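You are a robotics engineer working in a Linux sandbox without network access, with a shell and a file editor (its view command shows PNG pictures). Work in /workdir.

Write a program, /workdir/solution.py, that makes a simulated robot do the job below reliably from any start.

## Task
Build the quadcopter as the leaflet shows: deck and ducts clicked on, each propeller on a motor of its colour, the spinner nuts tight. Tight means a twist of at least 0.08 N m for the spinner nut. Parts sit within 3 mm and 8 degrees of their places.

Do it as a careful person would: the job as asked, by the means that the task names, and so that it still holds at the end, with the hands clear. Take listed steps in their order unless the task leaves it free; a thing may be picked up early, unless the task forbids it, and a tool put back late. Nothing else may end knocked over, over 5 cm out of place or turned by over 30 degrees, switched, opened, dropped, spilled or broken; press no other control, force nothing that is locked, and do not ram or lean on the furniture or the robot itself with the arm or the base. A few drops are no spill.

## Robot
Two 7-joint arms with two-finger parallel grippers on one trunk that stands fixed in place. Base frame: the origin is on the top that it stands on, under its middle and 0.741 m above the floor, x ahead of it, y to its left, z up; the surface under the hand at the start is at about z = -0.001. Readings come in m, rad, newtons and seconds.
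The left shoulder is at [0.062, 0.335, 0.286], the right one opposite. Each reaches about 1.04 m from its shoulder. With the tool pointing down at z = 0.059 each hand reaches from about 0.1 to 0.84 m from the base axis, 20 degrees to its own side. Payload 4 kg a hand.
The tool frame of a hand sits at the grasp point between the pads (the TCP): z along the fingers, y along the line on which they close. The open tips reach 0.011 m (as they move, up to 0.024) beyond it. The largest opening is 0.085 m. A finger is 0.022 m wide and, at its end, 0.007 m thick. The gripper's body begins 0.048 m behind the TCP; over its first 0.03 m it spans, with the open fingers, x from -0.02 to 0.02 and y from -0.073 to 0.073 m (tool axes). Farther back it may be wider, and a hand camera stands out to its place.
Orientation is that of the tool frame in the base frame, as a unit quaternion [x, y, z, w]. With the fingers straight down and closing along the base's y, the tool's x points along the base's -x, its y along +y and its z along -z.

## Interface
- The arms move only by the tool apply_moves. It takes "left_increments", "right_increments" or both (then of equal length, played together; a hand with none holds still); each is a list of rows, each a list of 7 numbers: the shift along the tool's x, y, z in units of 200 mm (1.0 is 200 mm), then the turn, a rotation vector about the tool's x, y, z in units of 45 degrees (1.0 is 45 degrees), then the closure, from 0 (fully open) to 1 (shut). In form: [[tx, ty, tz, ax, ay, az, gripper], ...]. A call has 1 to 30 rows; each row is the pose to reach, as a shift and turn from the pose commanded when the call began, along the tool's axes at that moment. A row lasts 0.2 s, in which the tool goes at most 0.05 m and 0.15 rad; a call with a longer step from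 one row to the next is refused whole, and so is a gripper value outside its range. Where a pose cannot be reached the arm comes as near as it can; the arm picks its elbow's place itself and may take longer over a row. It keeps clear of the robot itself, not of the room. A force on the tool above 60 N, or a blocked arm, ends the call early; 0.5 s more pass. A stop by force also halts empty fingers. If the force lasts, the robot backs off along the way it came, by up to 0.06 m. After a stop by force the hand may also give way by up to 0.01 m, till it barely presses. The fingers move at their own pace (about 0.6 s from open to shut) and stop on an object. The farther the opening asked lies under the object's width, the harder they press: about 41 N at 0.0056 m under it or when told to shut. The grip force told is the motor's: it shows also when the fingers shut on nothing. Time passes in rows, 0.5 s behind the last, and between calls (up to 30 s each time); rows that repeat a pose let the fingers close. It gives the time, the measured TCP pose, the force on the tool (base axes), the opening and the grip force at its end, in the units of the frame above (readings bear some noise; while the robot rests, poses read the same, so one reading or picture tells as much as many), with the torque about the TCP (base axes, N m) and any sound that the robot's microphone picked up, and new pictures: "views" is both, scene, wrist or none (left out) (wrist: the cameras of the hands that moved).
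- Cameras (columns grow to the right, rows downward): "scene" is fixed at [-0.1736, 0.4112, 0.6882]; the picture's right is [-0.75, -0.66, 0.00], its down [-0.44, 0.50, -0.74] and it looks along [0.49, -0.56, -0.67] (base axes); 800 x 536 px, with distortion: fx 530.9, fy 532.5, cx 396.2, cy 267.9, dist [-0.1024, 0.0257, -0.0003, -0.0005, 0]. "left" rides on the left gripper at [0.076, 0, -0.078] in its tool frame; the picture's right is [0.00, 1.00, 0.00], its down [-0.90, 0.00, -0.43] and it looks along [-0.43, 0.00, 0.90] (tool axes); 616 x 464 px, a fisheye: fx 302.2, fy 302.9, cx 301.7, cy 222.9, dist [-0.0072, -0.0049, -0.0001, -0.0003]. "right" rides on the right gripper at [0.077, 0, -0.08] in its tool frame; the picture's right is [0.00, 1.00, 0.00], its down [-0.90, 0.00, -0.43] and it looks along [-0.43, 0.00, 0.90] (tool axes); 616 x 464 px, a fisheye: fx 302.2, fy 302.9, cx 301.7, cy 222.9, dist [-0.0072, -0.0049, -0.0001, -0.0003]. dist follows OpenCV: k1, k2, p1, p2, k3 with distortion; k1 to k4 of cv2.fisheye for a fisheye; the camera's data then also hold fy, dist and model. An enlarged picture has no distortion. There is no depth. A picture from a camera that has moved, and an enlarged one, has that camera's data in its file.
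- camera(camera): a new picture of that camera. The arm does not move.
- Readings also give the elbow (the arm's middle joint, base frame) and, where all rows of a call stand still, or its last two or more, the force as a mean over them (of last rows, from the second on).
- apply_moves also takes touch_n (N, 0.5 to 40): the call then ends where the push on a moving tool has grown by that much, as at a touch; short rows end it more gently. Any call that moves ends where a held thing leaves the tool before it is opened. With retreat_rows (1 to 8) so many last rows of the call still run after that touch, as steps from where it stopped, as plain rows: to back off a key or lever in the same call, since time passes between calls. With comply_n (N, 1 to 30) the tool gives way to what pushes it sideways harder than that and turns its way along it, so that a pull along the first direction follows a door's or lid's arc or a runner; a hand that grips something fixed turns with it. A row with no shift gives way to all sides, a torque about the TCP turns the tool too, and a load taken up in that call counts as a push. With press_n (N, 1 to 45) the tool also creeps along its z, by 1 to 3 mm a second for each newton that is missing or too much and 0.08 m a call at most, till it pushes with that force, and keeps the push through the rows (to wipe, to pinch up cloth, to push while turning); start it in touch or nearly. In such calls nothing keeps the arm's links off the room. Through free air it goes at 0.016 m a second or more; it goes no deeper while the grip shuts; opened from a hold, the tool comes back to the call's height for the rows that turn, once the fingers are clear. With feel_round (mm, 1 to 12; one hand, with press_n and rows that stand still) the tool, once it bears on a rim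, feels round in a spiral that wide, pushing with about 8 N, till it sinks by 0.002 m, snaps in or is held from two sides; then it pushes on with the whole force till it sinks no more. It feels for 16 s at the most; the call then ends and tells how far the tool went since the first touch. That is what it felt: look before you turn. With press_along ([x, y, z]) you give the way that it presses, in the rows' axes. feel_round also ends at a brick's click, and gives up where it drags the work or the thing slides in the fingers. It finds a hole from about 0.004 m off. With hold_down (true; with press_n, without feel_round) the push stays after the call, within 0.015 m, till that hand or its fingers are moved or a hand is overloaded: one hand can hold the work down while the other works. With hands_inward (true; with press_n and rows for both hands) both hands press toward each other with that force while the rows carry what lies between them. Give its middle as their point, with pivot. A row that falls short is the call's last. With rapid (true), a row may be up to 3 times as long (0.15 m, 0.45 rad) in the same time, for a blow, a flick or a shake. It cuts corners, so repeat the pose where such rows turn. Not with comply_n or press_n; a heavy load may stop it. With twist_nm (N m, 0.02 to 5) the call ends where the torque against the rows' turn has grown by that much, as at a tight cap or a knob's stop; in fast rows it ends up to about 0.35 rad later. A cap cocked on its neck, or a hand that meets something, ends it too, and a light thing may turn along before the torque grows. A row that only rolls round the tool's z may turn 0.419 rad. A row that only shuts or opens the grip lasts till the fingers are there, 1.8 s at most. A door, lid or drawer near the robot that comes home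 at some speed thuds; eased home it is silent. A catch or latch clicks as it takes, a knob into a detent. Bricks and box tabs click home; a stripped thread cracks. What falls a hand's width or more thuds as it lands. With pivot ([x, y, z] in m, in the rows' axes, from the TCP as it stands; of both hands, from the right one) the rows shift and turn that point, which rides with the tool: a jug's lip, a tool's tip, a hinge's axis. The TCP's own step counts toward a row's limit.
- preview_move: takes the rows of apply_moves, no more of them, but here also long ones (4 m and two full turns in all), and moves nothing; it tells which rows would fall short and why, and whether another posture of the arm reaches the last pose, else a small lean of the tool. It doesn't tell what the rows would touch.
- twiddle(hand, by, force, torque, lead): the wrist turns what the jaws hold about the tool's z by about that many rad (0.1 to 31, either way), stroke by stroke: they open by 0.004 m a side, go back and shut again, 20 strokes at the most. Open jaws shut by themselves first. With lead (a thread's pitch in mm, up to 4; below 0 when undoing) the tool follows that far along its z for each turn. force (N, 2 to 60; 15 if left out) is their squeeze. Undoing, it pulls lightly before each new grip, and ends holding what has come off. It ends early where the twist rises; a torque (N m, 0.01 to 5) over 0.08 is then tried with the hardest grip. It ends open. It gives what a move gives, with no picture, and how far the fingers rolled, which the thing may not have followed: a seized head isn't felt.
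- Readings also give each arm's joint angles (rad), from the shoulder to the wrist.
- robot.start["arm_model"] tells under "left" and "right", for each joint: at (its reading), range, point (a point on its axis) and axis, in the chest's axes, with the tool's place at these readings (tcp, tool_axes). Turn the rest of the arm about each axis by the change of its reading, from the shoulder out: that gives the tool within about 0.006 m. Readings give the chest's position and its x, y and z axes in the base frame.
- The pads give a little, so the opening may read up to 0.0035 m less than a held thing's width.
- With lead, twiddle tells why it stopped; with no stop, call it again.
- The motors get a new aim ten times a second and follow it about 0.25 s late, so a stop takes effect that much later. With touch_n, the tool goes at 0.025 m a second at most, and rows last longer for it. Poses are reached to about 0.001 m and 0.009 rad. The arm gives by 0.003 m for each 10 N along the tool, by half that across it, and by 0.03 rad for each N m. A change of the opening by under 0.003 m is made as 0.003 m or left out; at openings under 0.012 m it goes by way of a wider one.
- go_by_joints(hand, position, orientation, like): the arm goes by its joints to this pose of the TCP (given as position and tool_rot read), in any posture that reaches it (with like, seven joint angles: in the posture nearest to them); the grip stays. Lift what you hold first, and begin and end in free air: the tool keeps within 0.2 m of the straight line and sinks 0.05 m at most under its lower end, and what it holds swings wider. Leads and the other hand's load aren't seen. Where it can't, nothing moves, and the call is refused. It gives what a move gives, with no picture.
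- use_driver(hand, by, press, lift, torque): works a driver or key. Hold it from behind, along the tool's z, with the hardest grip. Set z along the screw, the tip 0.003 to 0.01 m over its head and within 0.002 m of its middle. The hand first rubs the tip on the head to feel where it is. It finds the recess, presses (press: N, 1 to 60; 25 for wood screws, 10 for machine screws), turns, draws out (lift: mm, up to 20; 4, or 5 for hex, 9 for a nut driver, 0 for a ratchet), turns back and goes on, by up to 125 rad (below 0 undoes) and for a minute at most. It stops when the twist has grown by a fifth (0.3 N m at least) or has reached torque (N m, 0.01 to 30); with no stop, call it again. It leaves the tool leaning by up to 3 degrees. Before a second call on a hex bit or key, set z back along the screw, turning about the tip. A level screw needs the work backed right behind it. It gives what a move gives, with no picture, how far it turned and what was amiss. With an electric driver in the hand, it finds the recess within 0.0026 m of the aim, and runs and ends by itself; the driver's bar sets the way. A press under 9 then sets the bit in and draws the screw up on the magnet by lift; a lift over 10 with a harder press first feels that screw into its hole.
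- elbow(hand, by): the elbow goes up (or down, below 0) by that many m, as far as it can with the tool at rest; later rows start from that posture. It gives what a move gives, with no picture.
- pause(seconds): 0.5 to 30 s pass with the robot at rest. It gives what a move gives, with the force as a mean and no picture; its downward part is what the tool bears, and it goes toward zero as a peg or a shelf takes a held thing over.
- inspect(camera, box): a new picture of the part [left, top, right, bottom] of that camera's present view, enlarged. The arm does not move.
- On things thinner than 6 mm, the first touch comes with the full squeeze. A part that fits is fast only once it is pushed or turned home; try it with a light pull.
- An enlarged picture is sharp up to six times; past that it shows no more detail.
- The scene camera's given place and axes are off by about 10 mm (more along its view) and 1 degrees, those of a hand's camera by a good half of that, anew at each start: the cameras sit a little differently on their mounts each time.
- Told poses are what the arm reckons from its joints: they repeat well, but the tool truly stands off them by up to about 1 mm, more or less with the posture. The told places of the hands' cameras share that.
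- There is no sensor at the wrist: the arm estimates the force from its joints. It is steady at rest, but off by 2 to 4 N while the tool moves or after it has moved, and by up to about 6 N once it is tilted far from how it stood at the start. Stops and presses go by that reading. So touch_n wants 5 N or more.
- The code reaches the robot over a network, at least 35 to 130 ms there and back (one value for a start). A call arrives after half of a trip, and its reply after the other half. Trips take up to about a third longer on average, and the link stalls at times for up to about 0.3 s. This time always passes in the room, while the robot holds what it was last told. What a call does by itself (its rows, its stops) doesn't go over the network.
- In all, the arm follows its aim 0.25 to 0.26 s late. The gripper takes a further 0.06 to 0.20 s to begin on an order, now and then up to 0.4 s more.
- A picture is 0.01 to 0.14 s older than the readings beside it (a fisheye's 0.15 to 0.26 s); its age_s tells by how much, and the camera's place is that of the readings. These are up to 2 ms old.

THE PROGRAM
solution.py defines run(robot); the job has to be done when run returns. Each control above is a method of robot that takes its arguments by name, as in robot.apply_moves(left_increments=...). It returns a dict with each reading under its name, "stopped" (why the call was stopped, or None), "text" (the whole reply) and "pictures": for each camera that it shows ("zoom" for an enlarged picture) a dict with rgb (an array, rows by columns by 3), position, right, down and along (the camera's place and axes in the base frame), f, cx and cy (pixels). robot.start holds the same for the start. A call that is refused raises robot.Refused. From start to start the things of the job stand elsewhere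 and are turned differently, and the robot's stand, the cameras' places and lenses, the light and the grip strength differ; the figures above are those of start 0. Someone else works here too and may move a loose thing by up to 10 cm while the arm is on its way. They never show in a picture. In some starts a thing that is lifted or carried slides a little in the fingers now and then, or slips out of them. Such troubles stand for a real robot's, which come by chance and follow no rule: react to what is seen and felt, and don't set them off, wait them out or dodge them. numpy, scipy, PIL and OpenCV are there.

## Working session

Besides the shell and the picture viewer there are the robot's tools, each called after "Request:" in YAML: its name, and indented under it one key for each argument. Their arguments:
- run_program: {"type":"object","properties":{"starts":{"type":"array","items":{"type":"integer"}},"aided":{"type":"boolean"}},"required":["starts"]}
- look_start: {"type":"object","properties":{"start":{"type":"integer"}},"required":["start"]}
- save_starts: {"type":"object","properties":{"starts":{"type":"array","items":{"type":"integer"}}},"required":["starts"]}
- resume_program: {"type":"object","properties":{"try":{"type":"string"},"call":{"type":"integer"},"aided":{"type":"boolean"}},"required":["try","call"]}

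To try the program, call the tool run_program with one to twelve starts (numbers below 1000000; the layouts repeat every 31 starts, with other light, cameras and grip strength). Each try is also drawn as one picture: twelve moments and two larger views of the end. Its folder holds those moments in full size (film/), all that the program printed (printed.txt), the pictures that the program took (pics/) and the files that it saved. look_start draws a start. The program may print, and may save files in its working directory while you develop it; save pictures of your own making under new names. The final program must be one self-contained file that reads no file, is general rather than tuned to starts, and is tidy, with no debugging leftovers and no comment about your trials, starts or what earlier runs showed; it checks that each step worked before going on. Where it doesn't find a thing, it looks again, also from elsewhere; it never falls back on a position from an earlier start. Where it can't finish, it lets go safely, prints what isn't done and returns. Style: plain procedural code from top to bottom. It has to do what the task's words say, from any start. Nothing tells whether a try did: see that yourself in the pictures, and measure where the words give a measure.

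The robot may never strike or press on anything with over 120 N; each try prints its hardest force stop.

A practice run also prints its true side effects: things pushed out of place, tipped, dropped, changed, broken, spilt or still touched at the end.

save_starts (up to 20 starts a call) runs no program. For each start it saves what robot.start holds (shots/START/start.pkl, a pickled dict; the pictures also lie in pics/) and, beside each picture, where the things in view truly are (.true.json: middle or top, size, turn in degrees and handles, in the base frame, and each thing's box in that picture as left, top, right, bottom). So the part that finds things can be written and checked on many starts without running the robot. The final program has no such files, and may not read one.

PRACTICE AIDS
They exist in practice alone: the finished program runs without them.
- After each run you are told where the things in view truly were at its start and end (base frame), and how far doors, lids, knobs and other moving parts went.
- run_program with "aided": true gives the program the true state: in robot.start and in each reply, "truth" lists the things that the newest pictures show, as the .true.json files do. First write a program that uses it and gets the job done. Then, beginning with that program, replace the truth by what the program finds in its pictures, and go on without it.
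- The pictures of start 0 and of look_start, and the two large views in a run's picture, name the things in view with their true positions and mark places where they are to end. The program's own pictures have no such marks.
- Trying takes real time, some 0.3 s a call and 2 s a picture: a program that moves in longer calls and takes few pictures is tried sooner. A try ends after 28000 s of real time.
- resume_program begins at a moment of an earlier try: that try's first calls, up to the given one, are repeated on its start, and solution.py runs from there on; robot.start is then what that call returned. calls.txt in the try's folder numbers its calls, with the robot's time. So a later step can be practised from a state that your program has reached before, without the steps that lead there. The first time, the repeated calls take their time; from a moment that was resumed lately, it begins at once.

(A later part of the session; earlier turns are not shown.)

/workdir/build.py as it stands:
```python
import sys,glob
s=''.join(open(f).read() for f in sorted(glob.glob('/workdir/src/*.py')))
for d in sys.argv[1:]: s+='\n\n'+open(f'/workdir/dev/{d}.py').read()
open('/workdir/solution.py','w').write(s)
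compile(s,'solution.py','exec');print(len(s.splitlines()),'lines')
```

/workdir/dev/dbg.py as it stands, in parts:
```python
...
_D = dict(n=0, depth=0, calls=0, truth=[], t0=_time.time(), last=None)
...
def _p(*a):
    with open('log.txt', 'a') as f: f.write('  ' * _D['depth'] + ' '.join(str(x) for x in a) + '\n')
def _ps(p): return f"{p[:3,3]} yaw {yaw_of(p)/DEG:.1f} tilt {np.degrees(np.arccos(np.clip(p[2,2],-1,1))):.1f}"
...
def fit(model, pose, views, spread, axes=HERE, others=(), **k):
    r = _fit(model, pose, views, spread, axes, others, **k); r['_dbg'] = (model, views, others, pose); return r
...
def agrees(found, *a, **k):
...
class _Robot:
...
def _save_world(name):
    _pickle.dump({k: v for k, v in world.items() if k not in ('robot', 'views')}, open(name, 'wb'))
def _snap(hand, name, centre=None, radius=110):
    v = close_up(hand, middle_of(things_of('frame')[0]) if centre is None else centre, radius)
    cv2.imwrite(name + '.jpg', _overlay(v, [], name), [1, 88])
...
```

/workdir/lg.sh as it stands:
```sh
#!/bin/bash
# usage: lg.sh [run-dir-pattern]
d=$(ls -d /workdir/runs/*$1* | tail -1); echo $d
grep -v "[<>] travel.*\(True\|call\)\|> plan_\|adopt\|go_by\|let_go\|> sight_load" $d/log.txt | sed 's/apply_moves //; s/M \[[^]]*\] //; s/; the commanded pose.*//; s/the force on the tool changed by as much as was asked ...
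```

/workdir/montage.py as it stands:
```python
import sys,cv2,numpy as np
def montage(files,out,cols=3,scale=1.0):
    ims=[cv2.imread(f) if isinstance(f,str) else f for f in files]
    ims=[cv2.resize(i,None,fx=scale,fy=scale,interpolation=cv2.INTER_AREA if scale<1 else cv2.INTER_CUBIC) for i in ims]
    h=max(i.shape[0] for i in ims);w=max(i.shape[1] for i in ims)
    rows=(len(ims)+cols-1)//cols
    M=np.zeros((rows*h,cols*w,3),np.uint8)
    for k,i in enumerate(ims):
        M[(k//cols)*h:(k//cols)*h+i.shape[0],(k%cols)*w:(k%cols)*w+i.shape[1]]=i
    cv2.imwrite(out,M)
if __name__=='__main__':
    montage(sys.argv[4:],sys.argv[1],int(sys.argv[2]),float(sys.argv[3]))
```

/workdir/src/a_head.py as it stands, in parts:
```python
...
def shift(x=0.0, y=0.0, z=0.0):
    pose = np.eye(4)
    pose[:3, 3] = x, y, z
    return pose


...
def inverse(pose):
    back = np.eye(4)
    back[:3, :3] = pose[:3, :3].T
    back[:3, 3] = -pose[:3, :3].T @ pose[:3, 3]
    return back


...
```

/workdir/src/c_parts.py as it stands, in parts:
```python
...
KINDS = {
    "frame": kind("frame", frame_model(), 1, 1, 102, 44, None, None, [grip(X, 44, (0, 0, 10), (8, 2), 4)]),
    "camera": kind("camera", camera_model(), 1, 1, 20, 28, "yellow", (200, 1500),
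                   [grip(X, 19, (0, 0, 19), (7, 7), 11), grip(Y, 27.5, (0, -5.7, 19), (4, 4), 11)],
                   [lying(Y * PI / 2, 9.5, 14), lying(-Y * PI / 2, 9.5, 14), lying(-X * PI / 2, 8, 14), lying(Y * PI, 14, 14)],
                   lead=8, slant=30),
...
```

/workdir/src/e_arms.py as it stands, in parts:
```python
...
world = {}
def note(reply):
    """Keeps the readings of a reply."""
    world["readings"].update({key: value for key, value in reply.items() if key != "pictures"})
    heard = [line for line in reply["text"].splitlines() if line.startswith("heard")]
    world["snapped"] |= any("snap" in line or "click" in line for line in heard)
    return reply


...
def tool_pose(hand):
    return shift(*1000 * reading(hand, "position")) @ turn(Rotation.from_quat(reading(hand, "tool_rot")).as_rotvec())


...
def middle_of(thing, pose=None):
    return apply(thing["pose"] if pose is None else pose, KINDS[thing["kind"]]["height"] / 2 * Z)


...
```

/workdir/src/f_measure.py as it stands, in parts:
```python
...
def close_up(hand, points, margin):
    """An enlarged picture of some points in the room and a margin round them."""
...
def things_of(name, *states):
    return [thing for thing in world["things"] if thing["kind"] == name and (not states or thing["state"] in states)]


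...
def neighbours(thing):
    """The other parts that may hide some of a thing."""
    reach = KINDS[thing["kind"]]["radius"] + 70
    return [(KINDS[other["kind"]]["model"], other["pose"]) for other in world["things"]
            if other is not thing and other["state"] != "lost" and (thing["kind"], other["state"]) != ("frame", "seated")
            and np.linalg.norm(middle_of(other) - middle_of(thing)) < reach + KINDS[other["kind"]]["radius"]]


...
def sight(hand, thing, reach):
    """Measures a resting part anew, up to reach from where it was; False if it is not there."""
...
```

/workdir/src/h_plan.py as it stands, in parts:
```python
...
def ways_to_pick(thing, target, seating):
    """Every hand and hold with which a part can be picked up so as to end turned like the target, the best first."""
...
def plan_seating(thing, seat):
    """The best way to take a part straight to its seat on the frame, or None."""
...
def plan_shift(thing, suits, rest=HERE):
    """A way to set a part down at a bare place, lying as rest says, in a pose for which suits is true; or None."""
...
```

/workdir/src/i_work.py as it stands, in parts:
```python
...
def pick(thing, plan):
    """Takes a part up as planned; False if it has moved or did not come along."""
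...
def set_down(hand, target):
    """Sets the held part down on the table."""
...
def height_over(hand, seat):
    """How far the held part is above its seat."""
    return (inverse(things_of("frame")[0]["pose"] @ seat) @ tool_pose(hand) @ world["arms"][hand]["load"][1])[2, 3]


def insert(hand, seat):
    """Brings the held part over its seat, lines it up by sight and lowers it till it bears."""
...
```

```bash
cd /workdir; ./lg.sh | sed -n '/ON FRAME board/,$p' | grep -v "plan_seating" | cut -c1-400
```

```text
ON FRAME board [-0.4 4.13 16.18] yaw 179.8 tilt 0.7
< plan_shift <plan right w37.2 o53.2 cost 2.14 hold [ 0. 2.43 28.65] yaw 90.0 tilt 170.0 target [200. 180. -0.5] yaw -55.0 tilt 0.0> (0.5s)
> pick <deck loose [ 308. -354. -1.] yaw -85.0 tilt 0.0> <plan right w37.2 o53.2 cost 2.14 hold [ 0. 2.43 28.65] yaw 90.0 tilt 170.0 target [200. 180. -0.5] yaw -55.0 tilt 0.0> [call 98 t 177.2]
 fit 32 deck e0.84 c0.91 ok [ 307.66 -353.83 -0.05] yaw -85.0 tilt 0.1 moved [-0.34 0.17 0.45]
 fit 33 deck e0.78 c0.93 ok [ 307.8 -354.23 0.04] yaw -85.0 tilt 0.1 moved [ 0.14 -0.4 0.54]
 #105 {'touch_n': 7} pos [ 309.8 -354.3 28.9] F [-0.1, -0.2, -0.5] open 0.0528 0.1 []
< pick True (14.5s)
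> set_down right [200. 180. -0.5] yaw -55.0 tilt 0.0 [call 108 t 194.1]
 fit 34 deck e0.77 c1.00 ok [199.52 179.79 29.11] yaw -55.0 tilt 0.1 moved [-0.09 -0.19 -0.07]
 < sight_load True held [ 2.86 0.11 29.07] yaw 90.0 tilt 170.0 (1.0s)
 #112 {'touch_n': 7} pos [201.9 181.5 28.9] F [0.1, -1.0, -0.9] open 0.0368 32.1 []
< set_down True (10.7s)
> pick <deck loose [200.13 180.14 -0.23] yaw -54.9 tilt 0.1> <plan right w37.2 o53.2 cost 1.41 hold [ 0. -0. 27.] yaw 90.0 tilt 180.0 target [ 0. 4. 38.2] yaw 0.0 tilt 0.0> [call 114 t 207.3]
 fit 35 deck e0.83 c1.00 ok [199.71 179.9 -0.15] yaw -54.9 tilt 0.0 moved [-0.42 -0.25 0.35]
 fit 36 deck e0.83 c1.00 ok [199.96 179.9 -0.2 ] yaw -55.0 tilt 0.0 moved [0.25 0. 0.3 ]
 #121 {'touch_n': 7} pos [200.4 179.5 26.9] F [-0.2, -0.7, -0.9] open 0.054 0.0 []
< pick True (9.4s)
> insert right [ 0. 4. 38.2] yaw 0.0 tilt 0.0 [call 124 t 221.2]
 fit 37 deck e0.78 c1.00 ok [326.47 -69.29 82.59] yaw -85.9 tilt 0.2 moved [ 0.06 -0.09 -0.03]
 < sight_load True held [-0. 0.09 27.14] yaw 90.0 tilt 179.8 (1.0s)
 fit 38 frame+ e0.80 c0.98 ok [321.9 -69.72 -0.54] yaw -86.1 tilt 0.1 moved [-0.07 0.14 -0.04]
 fit 39 deck e0.77 c1.00 ok [326.03 -69.57 48.26] yaw -85.9 tilt 0.3 moved [0.01 0. 0.03]
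 < sight_load True held [ 0.01 0.09 27.11] yaw 90.0 tilt 179.8 (0.8s)
 fit 40 frame+ e0.81 c0.95 ok [322.28 -69.4 -0.48] yaw -86.1 tilt 0.1 moved [0.38 0.32 0.02]
 #132 {'touch_n': 12} pos [326.7 -69.1 66.1] F [0.1, -0.7, 3.5] open 0.0368 31.8 []
< insert True (11.6s)
height 1.272142158646563
fit 41 frame+ e0.83 c0.98 ok [322.12 -69.44 -0.26] yaw -86.2 tilt 0.1 moved [-0.16 -0.04 0.24]
fit 42 deck e0.82 c1.00 ok [326.29 -69.11 39.3 ] yaw -86.5 tilt 0.1 moved [0.17 0.02 1.35]
ON FRAME deck [-0.01 4.17 39.55] yaw -0.3 tilt 0.1
> press_home right <deck seated [326.12 -69.13 37.94] yaw -86.2 tilt 0.1> [call 137 t 235.1]
 #142 {'touch_n': 7} pos [326.5 -68.7 65.2] F [-0.2, -0.2, 1.1] open 0.0128 0.2 []
 #143 {'press_n': 18} pos [326.4 -69.2 63.5] F [-3.0, -3.2, 17.5] open 0.0132 2.0 ['heard: snap']
< press_home True (10.1s)
fit 43 frame+ e0.76 c0.86 ok [321.6 -69.89 -0.24] yaw -86.2 tilt 0.1 moved [-0.52 -0.46 0.26]
fit 44 deck e0.82 c1.00 ok [325.56 -69.57 37.83] yaw -86.3 tilt 0.1 moved [-0.08 0. -0.13]
ON FRAME deck [-0.01 3.92 38.07] yaw -0.2 tilt 0.1
> pick <battery loose [ 58. -211. -1.] yaw -111.0 tilt 0.0> <plan left w52 o68 cost 7.11 hold [-1.23 0. 37.19] yaw 180.0 tilt 170.0 target [ 0. 4. 42.7] yaw 180.0 tilt 0.0> [call 146 t 251.0]
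 fit 45 battery e0.77 c1.00 ok [ 57.7 -211.91 -1.56] yaw -111.9 tilt 0.0 moved [-0.3 -0.91 -0.37]
 fit 46 battery e0.77 c1.00 ok [ 57.59 -211.62 -1.71] yaw -111.8 tilt 0.0 moved [-0.11 0.29 -0.52]
 #154 {'touch_n': 7} pos [ 58.3 -211.3 35.8] F [2.8, -0.5, 2.0] open 0.0684 0.0 []
< pick True (13.3s)
> insert left [ 0. 4. 42.7] yaw 180.0 tilt 0.0 [call 157 t 275.6]
 fit 47 battery e0.76 c0.82 ok [325.52 -69.31 87.81] yaw 93.4 tilt 0.4 moved [0.15 0.3 0.32]
 < sight_load True held [ 5.45 -0.17 36.7 ] yaw -179.6 tilt 169.7 (1.0s)
 fit 48 frame+ e0.81 c0.80 ok [321.95 -69.56 -0.92] yaw -86.7 tilt 0.2 moved [0.34 0.34 0.27]
 fit 49 battery e0.76 c0.82 ok [325.77 -67.75 56.4 ] yaw 93.5 tilt 0.5 moved [ 0.01 0.49 -0.05]
 < sight_load True held [ 4.97 -0.21 36.83] yaw -179.6 tilt 170.1 (1.0s)
 fit 50 frame+ e0.80 c0.76 ok [322. -69.71 -0.81] yaw -86.6 tilt 0.1 moved [ 0.06 -0.15 0.38]
 #166 {'touch_n': 12} pos [326.8 -71. 79.4] F [1.1, 0.0, 2.7] open 0.052 39.9 []
< insert True (15.6s)
height 0.3797726654548512
fit 51 frame+ e0.81 c0.76 ok [322.3 -70.27 -0.88] yaw -86.4 tilt 0.1 moved [ 0.3 -0.57 0.31]
fit 52 battery e0.83 c0.79 ok [326.68 -69.93 42.36] yaw 93.5 tilt 0.5 moved [0.31 0.05 0.56]
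ON FRAME battery [-0.03 4.31 43.26] yaw 180.0 tilt 0.3
> pick <duct loose [323.47 94.94 -0.5 ] yaw 111.9 tilt 0.0> <plan right w4 o20 cost 1.24 hold [-28.64 -28.64 30.65] yaw -45.0 tilt 180.0 target [68. 50. 12.] yaw -90.0 tilt 0.0> [call 171 t 294.4]
 fit 53 duct e0.82 c0.94 ok [323.57 95.09 -0.32] yaw 112.0 tilt 0.1 moved [0.1 0.16 0.18]
 fit 54 duct e0.78 c0.93 ok [323.63 95.01 -0.38] yaw 112.0 tilt 0.1 moved [ 0.06 -0.09 0.12]
 #179 {'touch_n': 7} pos [361. 79. 30.4] F [-0.1, -1.2, 0.1] open 0.02 0.1 []
< pick True (12.6s)
> insert right [68. 50. 12.] yaw -90.0 tilt 0.0 [call 182 t 317.5]
 fit 55 duct e0.76 c0.99 ok [ 376.38 -135.23 55.95] yaw -176.4 tilt 0.2 moved [-0.29 -0.55 -0.12]
 < sight_load True held [ -0.09 -41.1 31.04] yaw -44.9 tilt 179.7 (0.9s)
 fit 56 frame+ e0.81 c0.92 ok [321.31 -70.28 -0.46] yaw -86.0 tilt 0.1 moved [-0.99 -0.01 0.04]
 fit 57 duct e0.76 c0.96 ok [ 375.15 -134.3 31.36] yaw -176.3 tilt 0.4 moved [-0.02 -0.06 -0.11]
 < sight_load True held [ -0.12 -41.16 31.15] yaw -44.9 tilt 179.7 (0.8s)
 fit 58 frame+ e0.82 c0.92 ok [321.4 -70.3 -0.46] yaw -86.0 tilt 0.1 moved [ 0.08 -0.01 0.04]
 #191 {'touch_n': 12} pos [ 403.5 -103.4 43.9] F [0.3, -0.9, 3.0] open 0.0048 38.4 []
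< insert True (16.3s)
height 1.427318322835827
fit 59 frame+ e0.81 c0.94 ok [321.12 -69.85 -0.44] yaw -86.1 tilt 0.1 moved [-0.28 0.45 0.06]
fit 60 duct e0.84 c0.96 ok [ 376.04 -134.56 12.77] yaw -176.0 tilt 0.2 moved [ 0.42 -0.25 1.29]
ON FRAME duct [68.28 50.4 13.29] yaw -89.8 tilt 0.2
> press_home right <duct seated [ 375.62 -134.31 11.48] yaw -176.1 tilt 0.1> [call 196 t 336.4]
 #200 {'touch_n': 7} pos [ 375.4 -134. 39.1] F [1.1, -0.4, 0.2] open 0.036 0.0 STOP ["stopped in row 5 (right hand): touch
 #201 {'press_n': 18} pos [ 375.6 -133.6 38.6] F [-2.4, -1.6, 18.0] open 0.0368 2.6 []
 #202 {'press_n': 27} pos [ 375.4 -132.8 37.4] F [-4.2, -0.5, 27.4] open 0.0348 3.5 ['heard: snap']
 #203 {} pos [ 375.8 -135. 47.2] F [0.9, 0.5, -0.8] open 0.0336 0.1 STOP ['stopped in row 4 (right hand): the held thing left the tool
< press_home True (9.5s)
fit 61 frame+ e0.79 c0.70 ok [320.66 -69.47 -0.36] yaw -86.0 tilt 0.2 moved [-0.46 0.37 0.14]
fit 62 duct e0.79 c0.50 ok [ 376.33 -134.47 11.57] yaw -176.0 tilt 0.1 moved [ 0.98 -0.69 0.01]
ON FRAME duct [68.76 50.93 12.01] yaw -90.0 tilt 0.2
> pick <orange loose [ 296. -266. 15.] yaw -88.0 tilt 0.0> <plan left w14 o30 cost 1.90 hold [ 0. 0. 26.03] yaw -0.0 tilt 180.0 target [68. 50. 27.1] yaw -90.0 tilt 0.0> [call 205 t 349.6]
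 fit 63 orange e0.81 c0.45 ok [ 296.64 -265.97 14.99] yaw -88.5 tilt 0.0 moved [0.64 0.03 0.08]
 fit 64 orange e0.82 c0.45 ok [ 296.63 -265.99 15.06] yaw -88.6 tilt 0.0 moved [-0.01 -0.02 0.15]
 #214 {'touch_n': 7} pos [ 295.9 -266.2 41.1] F [1.9, -2.3, 3.2] open 0.03 0.1 []
< pick True (14.6s)
> insert left [68. 50. 27.1] yaw -90.0 tilt 0.0 [call 217 t 376.2]
 fit 65 orange e0.76 c0.39 ok [ 375.04 -134.13 71.66] yaw -176.1 tilt 0.6 moved [-0.07 -0.14 0.1 ]
 < sight_load True held [-0.11 -0.14 26.04] yaw -0.1 tilt 179.3 (0.7s)
 fit 66 frame+ e0.84 c0.77 ok [322.22 -69.72 -0.85] yaw -86.5 tilt 0.1 moved [ 1.56 -0.24 0.34]
 fit 67 orange e0.79 c0.41 ok [ 376.32 -134.35 47.66] yaw -176.0 tilt 0.6 moved [-0.12 -0.06 0.13]
 < sight_load True held [ 0.02 -0.19 25.92] yaw -0.2 tilt 179.4 (0.7s)
 fit 68 frame+ e0.82 c0.74 ok [322.3 -69.94 -0.83] yaw -86.5 tilt 0.2 moved [ 0.08 -0.22 0.36]
 #226 {'touch_n': 12} pos [ 377.2 -134.3 52. ] F [1.2, -2.0, 2.2] open 0.014 27.7 []
< insert True (15.9s)
height -0.18006708607753907
fit 69 frame+ e0.84 c0.75 ok [322.23 -70.03 -0.69] yaw -86.5 tilt 0.2 moved [-0.07 -0.09 0.5 ]
fit 70 orange e0.81 c0.79 ok [ 376.22 -134.83 27. ] yaw -176.5 tilt 0.6 moved [-0.09 0.03 0.64]
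ON FRAME orange [67.97 49.92 27.74] yaw -90.0 tilt 0.6
< plan_shift None (0.0s)
> pick <nut loose [464.55 -70.02 7.15] yaw 28.0 tilt 90.0> None [call 231 t 395.4]
```

```bash
cd /workdir && ls runs/012_start33/*.pkl && cat >> dev/dbg.py <<'E'
def _load_world(robot, path):
    world.clear(); world.update(_pickle.load(open(path, 'rb'))); world['robot'] = robot; world['views'] = []
    note(robot.start)
E
cat > dev/t3.py <<'E'
def run(robot):
    robot = _Robot(robot); _load_world(robot, '/workdir/runs/012_start33/w231.pkl'); _D['calls'] = 231
    seat = shift(68, 50, 35.7); thing = things_of('nut')[2]
    plan = plan_shift(thing, lambda t: plan_seating(t, seat))
    if plan is None:
        plan = plan_shift(thing, lambda t: ways_to_pick(t, shift(0, 0, world['table']), False), KINDS['nut']['rests'][1])
        pick(thing, plan); set_down(plan['hand'], plan['target'])
        plan = plan_shift(thing, lambda t: plan_seating(t, seat))
    if not pick(thing, plan): return
    set_down(plan['hand'], plan['target'])
    plan = plan_seating(thing, seat); hand = plan['hand']
    if not pick(thing, plan): return
    if not insert(hand, plan['target'] @ shift(0, 0, 3)): return
    _p('height', height_over(hand, plan['target']))
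    _snap(hand, 's_nut', middle_of(thing, tool_pose(hand) @ world['arms'][hand]['load'][1]), 40)
    _save_world(f"w{_D['calls']}.pkl")
    for i in range(3):
        r = note(robot.twiddle(hand=hand, by=12, lead=1.0, torque=0.12))
        _snap(hand, f's_tw{i}', None, 130)
E
python3 build.py dbg t3
```

```text
runs/012_start33/w146.pkl
runs/012_start33/w171.pkl
runs/012_start33/w205.pkl
runs/012_start33/w231.pkl
runs/012_start33/w74.pkl
runs/012_start33/w98.pkl
1467 lines
```

Request:
resume_program:
  try: "012_start33"
  call: 231
  aided: true

```text
start 33: the program ran to its end; ended at 652 s after 61 calls; force stops 0; side effects: none; picture: runs/013_start33/film.png
truly, at the start (base frame, m): quadcopter frame middle [0.322, -0.07, 0.021], turned -86.0 degrees; flight board middle [0.189, 0.0, 0.006], turned 155.0 degrees; small camera middle [0.51, -0.112, 0.013], turned 6.0 degrees; flight battery middle [0.058, -0.211, 0.013], turned -111.0 degrees; orange propeller middle [0.296, -0.266, 0.019], turned -88.0 degrees; green propeller middle [0.338, -0.265, 0.019], turned -88.0 degrees; green propeller middle [0.38, -0.263, 0.019], turned -88.0 degrees; orange propeller middle [0.422, -0.262, 0.019], turned -88.0 degrees; battery deck middle [0.308, -0.354, 0.006], turned -85.0 degrees; propeller duct middle [0.332, 0.235, 0.013], turned -10.0 degrees; propeller duct middle [0.324, 0.095, 0.013], turned 112.0 degrees; propeller duct middle [0.564, 0.259, 0.013], turned -100.0 degrees; propeller duct middle [0.448, 0.091, 0.013], turned -102.0 degrees; spinner nut middle [0.474, -0.065, 0.007], turned 28.0 degrees; spinner nut middle [0.487, -0.001, 0.007], turned -19.0 degrees; spinner nut middle [0.421, -0.076, 0.007], turned 12.0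 degrees
truly, at the end (base frame, m): quadcopter frame middle [0.323, -0.07, 0.021], turned -87.0 degrees; flight board middle [0.327, -0.069, 0.022], turned 93.0 degrees; small camera middle [0.266, -0.073, 0.025], turned -87.0 degrees; flight battery middle [0.328, -0.07, 0.057], turned 93.0 degrees; orange propeller middle [0.377, -0.135, 0.03], turned -177.0 degrees; green propeller middle [0.338, -0.265, 0.019], turned -88.0 degrees; green propeller middle [0.379, -0.263, 0.019], turned -88.0 degrees; orange propeller middle [0.421, -0.262, 0.019], turned -88.0 degrees; battery deck middle [0.327, -0.069, 0.044], turned -87.0 degrees; propeller duct middle [0.332, 0.235, 0.013], turned -10.0 degrees; propeller duct middle [0.377, -0.135, 0.025], turned -177.0 degrees; propeller duct middle [0.564, 0.259, 0.013], turned -100.0 degrees; propeller duct middle [0.448, 0.091, 0.013], turned -102.0 degrees; spinner nut middle [0.474, -0.065, 0.007], turned 28.0 degrees; spinner nut middle [0.487, -0.001, 0.007], turned -19.0 degrees; spinner nut middle [0.377, -0.135, 0.046], turned 153.0 degrees
```

```bash
cd /workdir; ./lg.sh | grep -v "plan_seating" | cut -c1-500
```

```text
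/workdir/runs/013_start33
< plan_shift None (0.1s)
< plan_shift <plan left w16.3 o32.3 cost 0.68 hold [-20.28 -0. 6. ] yaw 0.0 tilt 90.0 target [312.84 127.95 7.65] yaw -48.0 tilt 90.0> (0.7s)
> pick <nut loose [410.53 -78.22 7.15] yaw 12.0 tilt 90.0> <plan left w16.3 o32.3 cost 0.68 hold [-20.28 -0. 6. ] yaw 0.0 tilt 90.0 target [312.84 127.95 7.65] yaw -48.0 tilt 90.0> [call 231 t 396.1]
 fit 1 nut e0.83 c0.83 ok [410.82 -77.51 6.99] yaw -168.2 tilt 90.0 moved [0.28 0.71 0.03]
 fit 2 nut e0.84 c0.72 ok [410.29 -77.45 7. ] yaw -168.6 tilt 90.0 moved [-0.53 0.06 0.04]
 #239 {'touch_n': 7} pos [416.4 -76.2 27.7] F [1.1, -1.8, 1.9] open 0.032 0.1 []
< pick True (13.0s)
> set_down left [312.84 127.95 7.65] yaw -48.0 tilt 90.0 [call 242 t 418.9]
 fit 3 nut e0.84 c0.89 ok [312.71 128.63 37.33] yaw 142.3 tilt 90.7 moved [-0.06 0.19 0.03]
 < sight_load True held [-6.25 -0.08 20.57] yaw -179.8 tilt 89.3 (0.9s)
 #246 {'touch_n': 7} pos [316.5 123.5 27.8] F [2.6, -2.6, 1.8] open 0.0164 41.0 []
< set_down True (9.0s)
< plan_shift <plan right w16.3 o32.3 cost 9.40 hold [-20.18 -0. 21.54] yaw 0.0 tilt 120.0 target [220. 160. -0.5] yaw 139.5 tilt 0.0> (0.7s)
> pick <nut loose [312.44 128.03 7.18] yaw 169.5 tilt 90.2> <plan right w16.3 o32.3 cost 9.40 hold [-20.18 -0. 21.54] yaw 0.0 tilt 120.0 target [220. 160. -0.5] yaw 139.5 tilt 0.0> [call 248 t 430.0]
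 fit 4 nut e0.83 c0.74 ok [310.56 125.86 7.71] yaw 134.2 tilt 90.0 moved [ 0.53 -0.97 0.07]
 fit 5 nut e0.84 c0.75 ok [310.58 125.71 7.68] yaw 132.7 tilt 90.0 moved [ 0.02 -0.15 0.03]
 #256 {'touch_n': 7} pos [325.2 110.1 27.7] F [-0.7, -1.1, -1.5] open 0.0316 0.1 []
< pick True (12.5s)
> set_down right [220. 160. -0.5] yaw 139.5 tilt 0.0 [call 259 t 451.9]
 fit 6 nut e0.77 c0.64 ok [219.57 160.21 30.4 ] yaw 139.0 tilt 1.4 moved [-0.16 0. 0.16]
 < sight_load True held [-8.67 -0.1 28.27] yaw 1.2 tilt 120.8 (0.7s)
 #264 {'touch_n': 7} pos [235.5 147.3 23. ] F [-0.1, -1.2, 0.2] open 0.0152 24.4 []
< set_down True (15.3s)
> pick <nut loose [220.5 160.12 0.98] yaw 139.6 tilt 0.4> <plan right w16.3 o32.3 cost 1.51 hold [ 0. -0. 27.88] yaw -60.0 tilt 180.0 target [68. 50. 35.7] yaw -90.0 tilt 0.0> [call 266 t 469.7]
 fit 7 nut e0.66 c0.43 ok [219.44 161.36 -0.48] yaw 125.3 tilt 0.0 moved [-1.05 1.23 0.02]
 fit 8 nut e0.68 c0.39 ok [219.42 161.16 -0.45] yaw 125.3 tilt 0.0 moved [-0.02 -0.2 0.05]
 #274 {'touch_n': 7} pos [219.6 161.2 27.6] F [0.0, -0.1, -0.7] open 0.0332 0.1 []
< pick True (11.6s)
> insert right [68. 50. 38.7] yaw -90.0 tilt 0.0 [call 277 t 489.9]
 fit 9 nut e0.76 c0.73 ok [ 376.16 -133.96 81.99] yaw -176.5 tilt 1.0 moved [-0.11 0.27 -0.02]
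 < sight_load True held [ 0.21 0.06 28.16] yaw -60.0 tilt 179.1 (0.7s)
 fit 10 frame+ e0.82 c0.87 ok [321.29 -69.82 -0.45] yaw -86.0 tilt 0.1 moved [-0.94 0.21 0.06]
 fit 11 nut e0.81 c0.94 ok [ 375.24 -134.07 51.42] yaw -176.0 tilt 0.1 moved [-0.04 -0.01 -0.03]
 < sight_load True held [ 0.22 0.02 28.19] yaw -60.0 tilt 179.0 (0.8s)
 fit 12 frame+ e0.82 c0.93 ok [321.39 -69.93 -0.24] yaw -86.0 tilt 0.2 moved [ 0.09 -0.11 0.27]
 #285 {'touch_n': 12} pos [ 376.5 -134.4 68.7] F [-2.2, -1.2, 7.4] open 0.0164 28.1 []
< insert True (12.0s)
height 5.153867163488016
#287 twiddle {'hand': 'right', 'by': 12, 'lead': 1.0, 'torque': 0.12} pos [ 376.5 -133.5 66.9] F [-0.2, 0.0, -1.3] open 0.0256 0.1 ['fingers rolled: 12.008', 'strokes: 5']
#289 twiddle {'hand': 'right', 'by': 12, 'lead': 1.0, 'torque': 0.12} pos [ 377. -134. 66.2] F [0.3, 0.1, -2.4] open 0.0244 0.1 ['fingers rolled: 12.008', 'strokes: 5']
#291 twiddle {'hand': 'right', 'by': 12, 'lead': 1.0, 'torque': 0.12} pos [ 376.8 -134.8 65.2] F [-0.4, -0.4, -1.2] open 0.0244 0.0 ['fingers rolled: 12.008', 'strokes: 5']
```

```bash
cd /workdir/runs/013_start33; ls; tail -8 calls.txt; python3 ../../montage.py ../../tmp/m.png 4 0.75 f006.jpg f008.jpg f011.jpg s_nut.jpg s_tw0.jpg s_tw1.jpg s_tw2.jpg ../012_start33/f064.jpg
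```

```text
calls.txt
f001.jpg
f002.jpg
f003.jpg
f004.jpg
f005.jpg
f006.jpg
f007.jpg
f008.jpg
f009.jpg
f010.jpg
f011.jpg
f012.jpg
film
film.png
log.txt
pics
printed.txt
s_nut.jpg
s_tw0.jpg
s_tw1.jpg
s_tw2.jpg
solution.py
w286.pkl
285 500.8 s apply_moves
286 501.0 s inspect
287 548.1 s twiddle
288 548.2 s inspect
289 595.9 s twiddle
290 596.1 s inspect
291 652.0 s twiddle
292 652.1 s inspect
```

View /workdir/tmp/m.png

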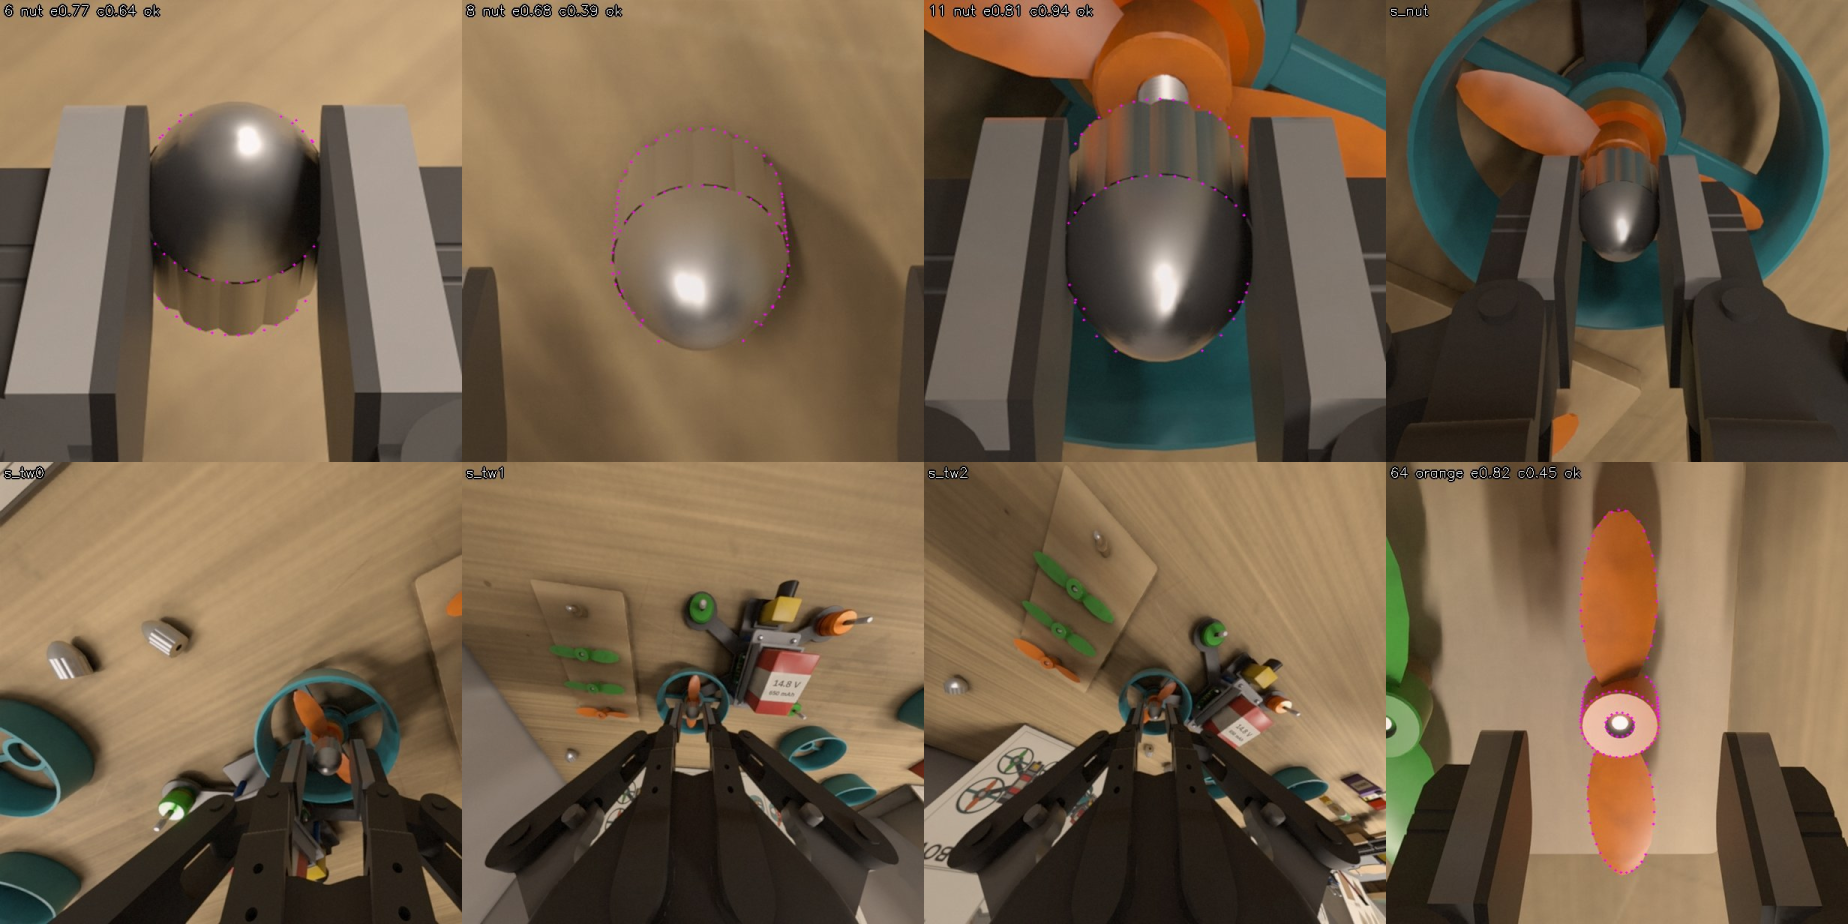

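```bash
cd /workdir
cat > dev/t4.py <<'E'
def run(robot):
    robot = _Robot(robot); _load_world(robot, '/workdir/runs/013_start33/w286.pkl'); _D['calls'] = 292
    hand = 'right'; arm = world['arms'][hand]; thing = arm['load'][0]; arm['load'] = None; thing['state'] = 'loose'
    frame = things_of('frame')[0]
    def meas():
        sight(hand, frame, 8)
        thing['pose'] = frame['pose'] @ shift(68, 50, 36)
        v = close_up(hand, middle_of(thing), 25)
        f = fit(KINDS['nut']['model'], thing['pose'], [v], (0.2, 0.2, 2, 0.3, 0.3, 5), others=neighbours(thing)); agrees(f)
        _p('ON FRAME', _ps(inverse(frame['pose']) @ f['pose']))
    meas()
    for i in range(3):
        r = note(robot.twiddle(hand=hand, by=6, lead=1.0, torque=0.12)); _p({k: v for k, v in r.items() if not k.startswith(('left', 'right', 'text', 'truth', 'chest'))})
        meas()
E
python3 build.py dbg t4
```

```text
1462 lines
```

Request:
resume_program:
  try: "013_start33"
  call: 292
  aided: true

```text
start 33: the program ran to its end; ended at 704 s after 11 calls; force stops 0; side effects: none; picture: runs/014_start33/film.png
truly, at the start (base frame, m): quadcopter frame middle [0.322, -0.07, 0.021], turned -86.0 degrees; flight board middle [0.189, 0.0, 0.006], turned 155.0 degrees; small camera middle [0.51, -0.112, 0.013], turned 6.0 degrees; flight battery middle [0.058, -0.211, 0.013], turned -111.0 degrees; orange propeller middle [0.296, -0.266, 0.019], turned -88.0 degrees; green propeller middle [0.338, -0.265, 0.019], turned -88.0 degrees; green propeller middle [0.38, -0.263, 0.019], turned -88.0 degrees; orange propeller middle [0.422, -0.262, 0.019], turned -88.0 degrees; battery deck middle [0.308, -0.354, 0.006], turned -85.0 degrees; propeller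 duct middle [0.332, 0.235, 0.013], turned -10.0 degrees; propeller duct middle [0.324, 0.095, 0.013], turned 112.0 degrees; propeller duct middle [0.564, 0.259, 0.013], turned -100.0 degrees; propeller duct middle [0.448, 0.091, 0.013], turned -102.0 degrees; spinner nut middle [0.474, -0.065, 0.007], turned 28.0 degrees; spinner nut middle [0.487, -0.001, 0.007], turned -19.0 degrees; spinner nut middle [0.421, -0.076, 0.007], turned 12.0 degrees
truly, at the end (base frame, m): quadcopter frame middle [0.324, -0.07, 0.021], turned -88.0 degrees; flight board middle [0.328, -0.069, 0.022], turned 92.0 degrees; small camera middle [0.267, -0.072, 0.025], turned -88.0 degrees; flight battery middle [0.329, -0.07, 0.057], turned 92.0 degrees; orange propeller middle [0.377, -0.136, 0.03], turned -178.0 degrees; green propeller middle [0.338, -0.265, 0.019], turned -88.0 degrees; green propeller middle [0.379, -0.263, 0.019], turned -88.0 degrees; orange propeller middle [0.421, -0.262, 0.019], turned -88.0 degrees; battery deck middle [0.328, -0.069, 0.044], turned -88.0 degrees; propeller duct middle [0.332, 0.235, 0.013], turned -10.0 degrees; propeller duct middle [0.377, -0.136, 0.025], turned -178.0 degrees; propeller duct middle [0.564, 0.259, 0.013], turned -100.0 degrees; propeller duct middle [0.448, 0.091, 0.013], turned -102.0 degrees; spinner nut middle [0.474, -0.065, 0.007], turned 28.0 degrees; spinner nut middle [0.487, -0.001, 0.007], turned -19.0 degrees; spinner nut middle [0.377, -0.136, 0.046], turned 41.0 degrees
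```

```bash
cd /workdir; ./lg.sh | grep -v "plan_seating" | cut -c1-600; tail -12 $(ls -d runs/* | tail -1)/calls.txt
```

```text
/workdir/runs/014_start33
fit 1 frame+ e0.80 c0.57 ok [322.68 -69.87 -0.28] yaw -86.8 tilt 0.0 moved [0.1 0.06 0.22]
fit 2 nut e0.82 c0.83 ok [ 376.45 -134.8 36.39] yaw -86.7 tilt 0.2 moved [-0.02 0.12 0.67]
ON FRAME [67.88 49.99 36.67] yaw 0.0 tilt 0.1
#295 twiddle {'hand': 'right', 'by': 6, 'lead': 1.0, 'torque': 0.12} pos [ 376.8 -135.2 65. ] F [0.3, 0.4, -0.8] open 0.0244 0.0 STOP ['fingers rolled: 1.798', 'strokes: 3', 'stopped: the twist at the wrist rose to the torque asked for']
{'stopped': 'the twist at the wrist rose to the torque asked for', 'time_s': 678.7, 'fingers rolled': 1.798, 'strokes': 3, 'pictures': {}}
fit 3 frame+ e0.70 c0.74 ok [323.73 -70.34 -0. ] yaw -87.1 tilt 0.1 moved [ 1.04 -0.48 0.5 ]
fit 4 nut e0.87 c0.78 ok [ 377.14 -135.81 35.98] yaw -87.1 tilt 0.1 moved [ 0.01 -0.11 -0.02]
ON FRAME [68.11 50. 35.98] yaw 0.0 tilt 0.1
#298 twiddle {'hand': 'right', 'by': 6, 'lead': 1.0, 'torque': 0.12} pos [ 376.8 -135.3 65. ] F [1.8, 0.2, -0.9] open 0.0244 0.1 STOP ['fingers rolled: 0.035', 'strokes: 2', 'stopped: the twist at the wrist rose to the torque asked for']
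{'stopped': 'the twist at the wrist rose to the torque asked for', 'time_s': 691.6, 'fingers rolled': 0.035, 'strokes': 2, 'pictures': {}}
fit 5 frame+ e0.72 c0.67 ok [323.67 -70.5 0.25] yaw -87.2 tilt 0.1 moved [-0.06 -0.16 0.75]
fit 6 nut e0.87 c0.74 ok [ 376.96 -136.03 36.22] yaw -87.2 tilt 0.1 moved [-0.03 -0.09 -0.02]
ON FRAME [68.09 49.97 35.98] yaw 0.0 tilt 0.1
#301 twiddle {'hand': 'right', 'by': 6, 'lead': 1.0, 'torque': 0.12} pos [ 376.6 -135.4 64.9] F [-0.1, 0.2, -1.7] open 0.0244 0.1 STOP ['fingers rolled: 0.035', 'strokes: 2', 'stopped: the twist at the wrist rose to the torque asked for']
{'stopped': 'the twist at the wrist rose to the torque asked for', 'time_s': 703.3, 'fingers rolled': 0.035, 'strokes': 2, 'pictures': {}}
fit 7 frame+ e0.72 c0.63 ok [324.25 -69.68 0.03] yaw -87.9 tilt 0.1 moved [0.58 0.82 0.53]
fit 8 nut e0.87 c0.78 ok [ 376.73 -135.92 36.12] yaw -87.9 tilt 0.0 moved [-0.01 -0.11 0.15]
ON FRAME [68.11 49.98 36.15] yaw 0.0 tilt 0.1
292 652.1 s inspect
293 652.3 s inspect
294 653.7 s inspect
295 678.7 s twiddle
296 678.9 s inspect
297 680.3 s inspect
298 691.6 s twiddle
299 691.8 s inspect
300 692.3 s inspect
301 703.3 s twiddle
302 703.4 s inspect
303 703.9 s inspect
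```

```bash
cd /workdir && ls && wc -l src/*.py dev/*.py
```

```text
ba.py
build.py
dev
dev0.py
geo.py
geo_frame.py
geo_parts.py
lg.sh
lib0.py
montage.py
off.py
pics
runs
shots
solution.py
src
start0
tmp
   76 src/a_head.py
  131 src/b_shapes.py
  188 src/c_parts.py
  170 src/d_vision.py
  358 src/e_arms.py
  199 src/f_measure.py
  124 src/h_plan.py
  117 src/i_work.py
   81 dev/dbg.py
   46 dev/t1.py
   28 dev/t2.py
   19 dev/t3.py
   14 dev/t4.py
 1551 total
```

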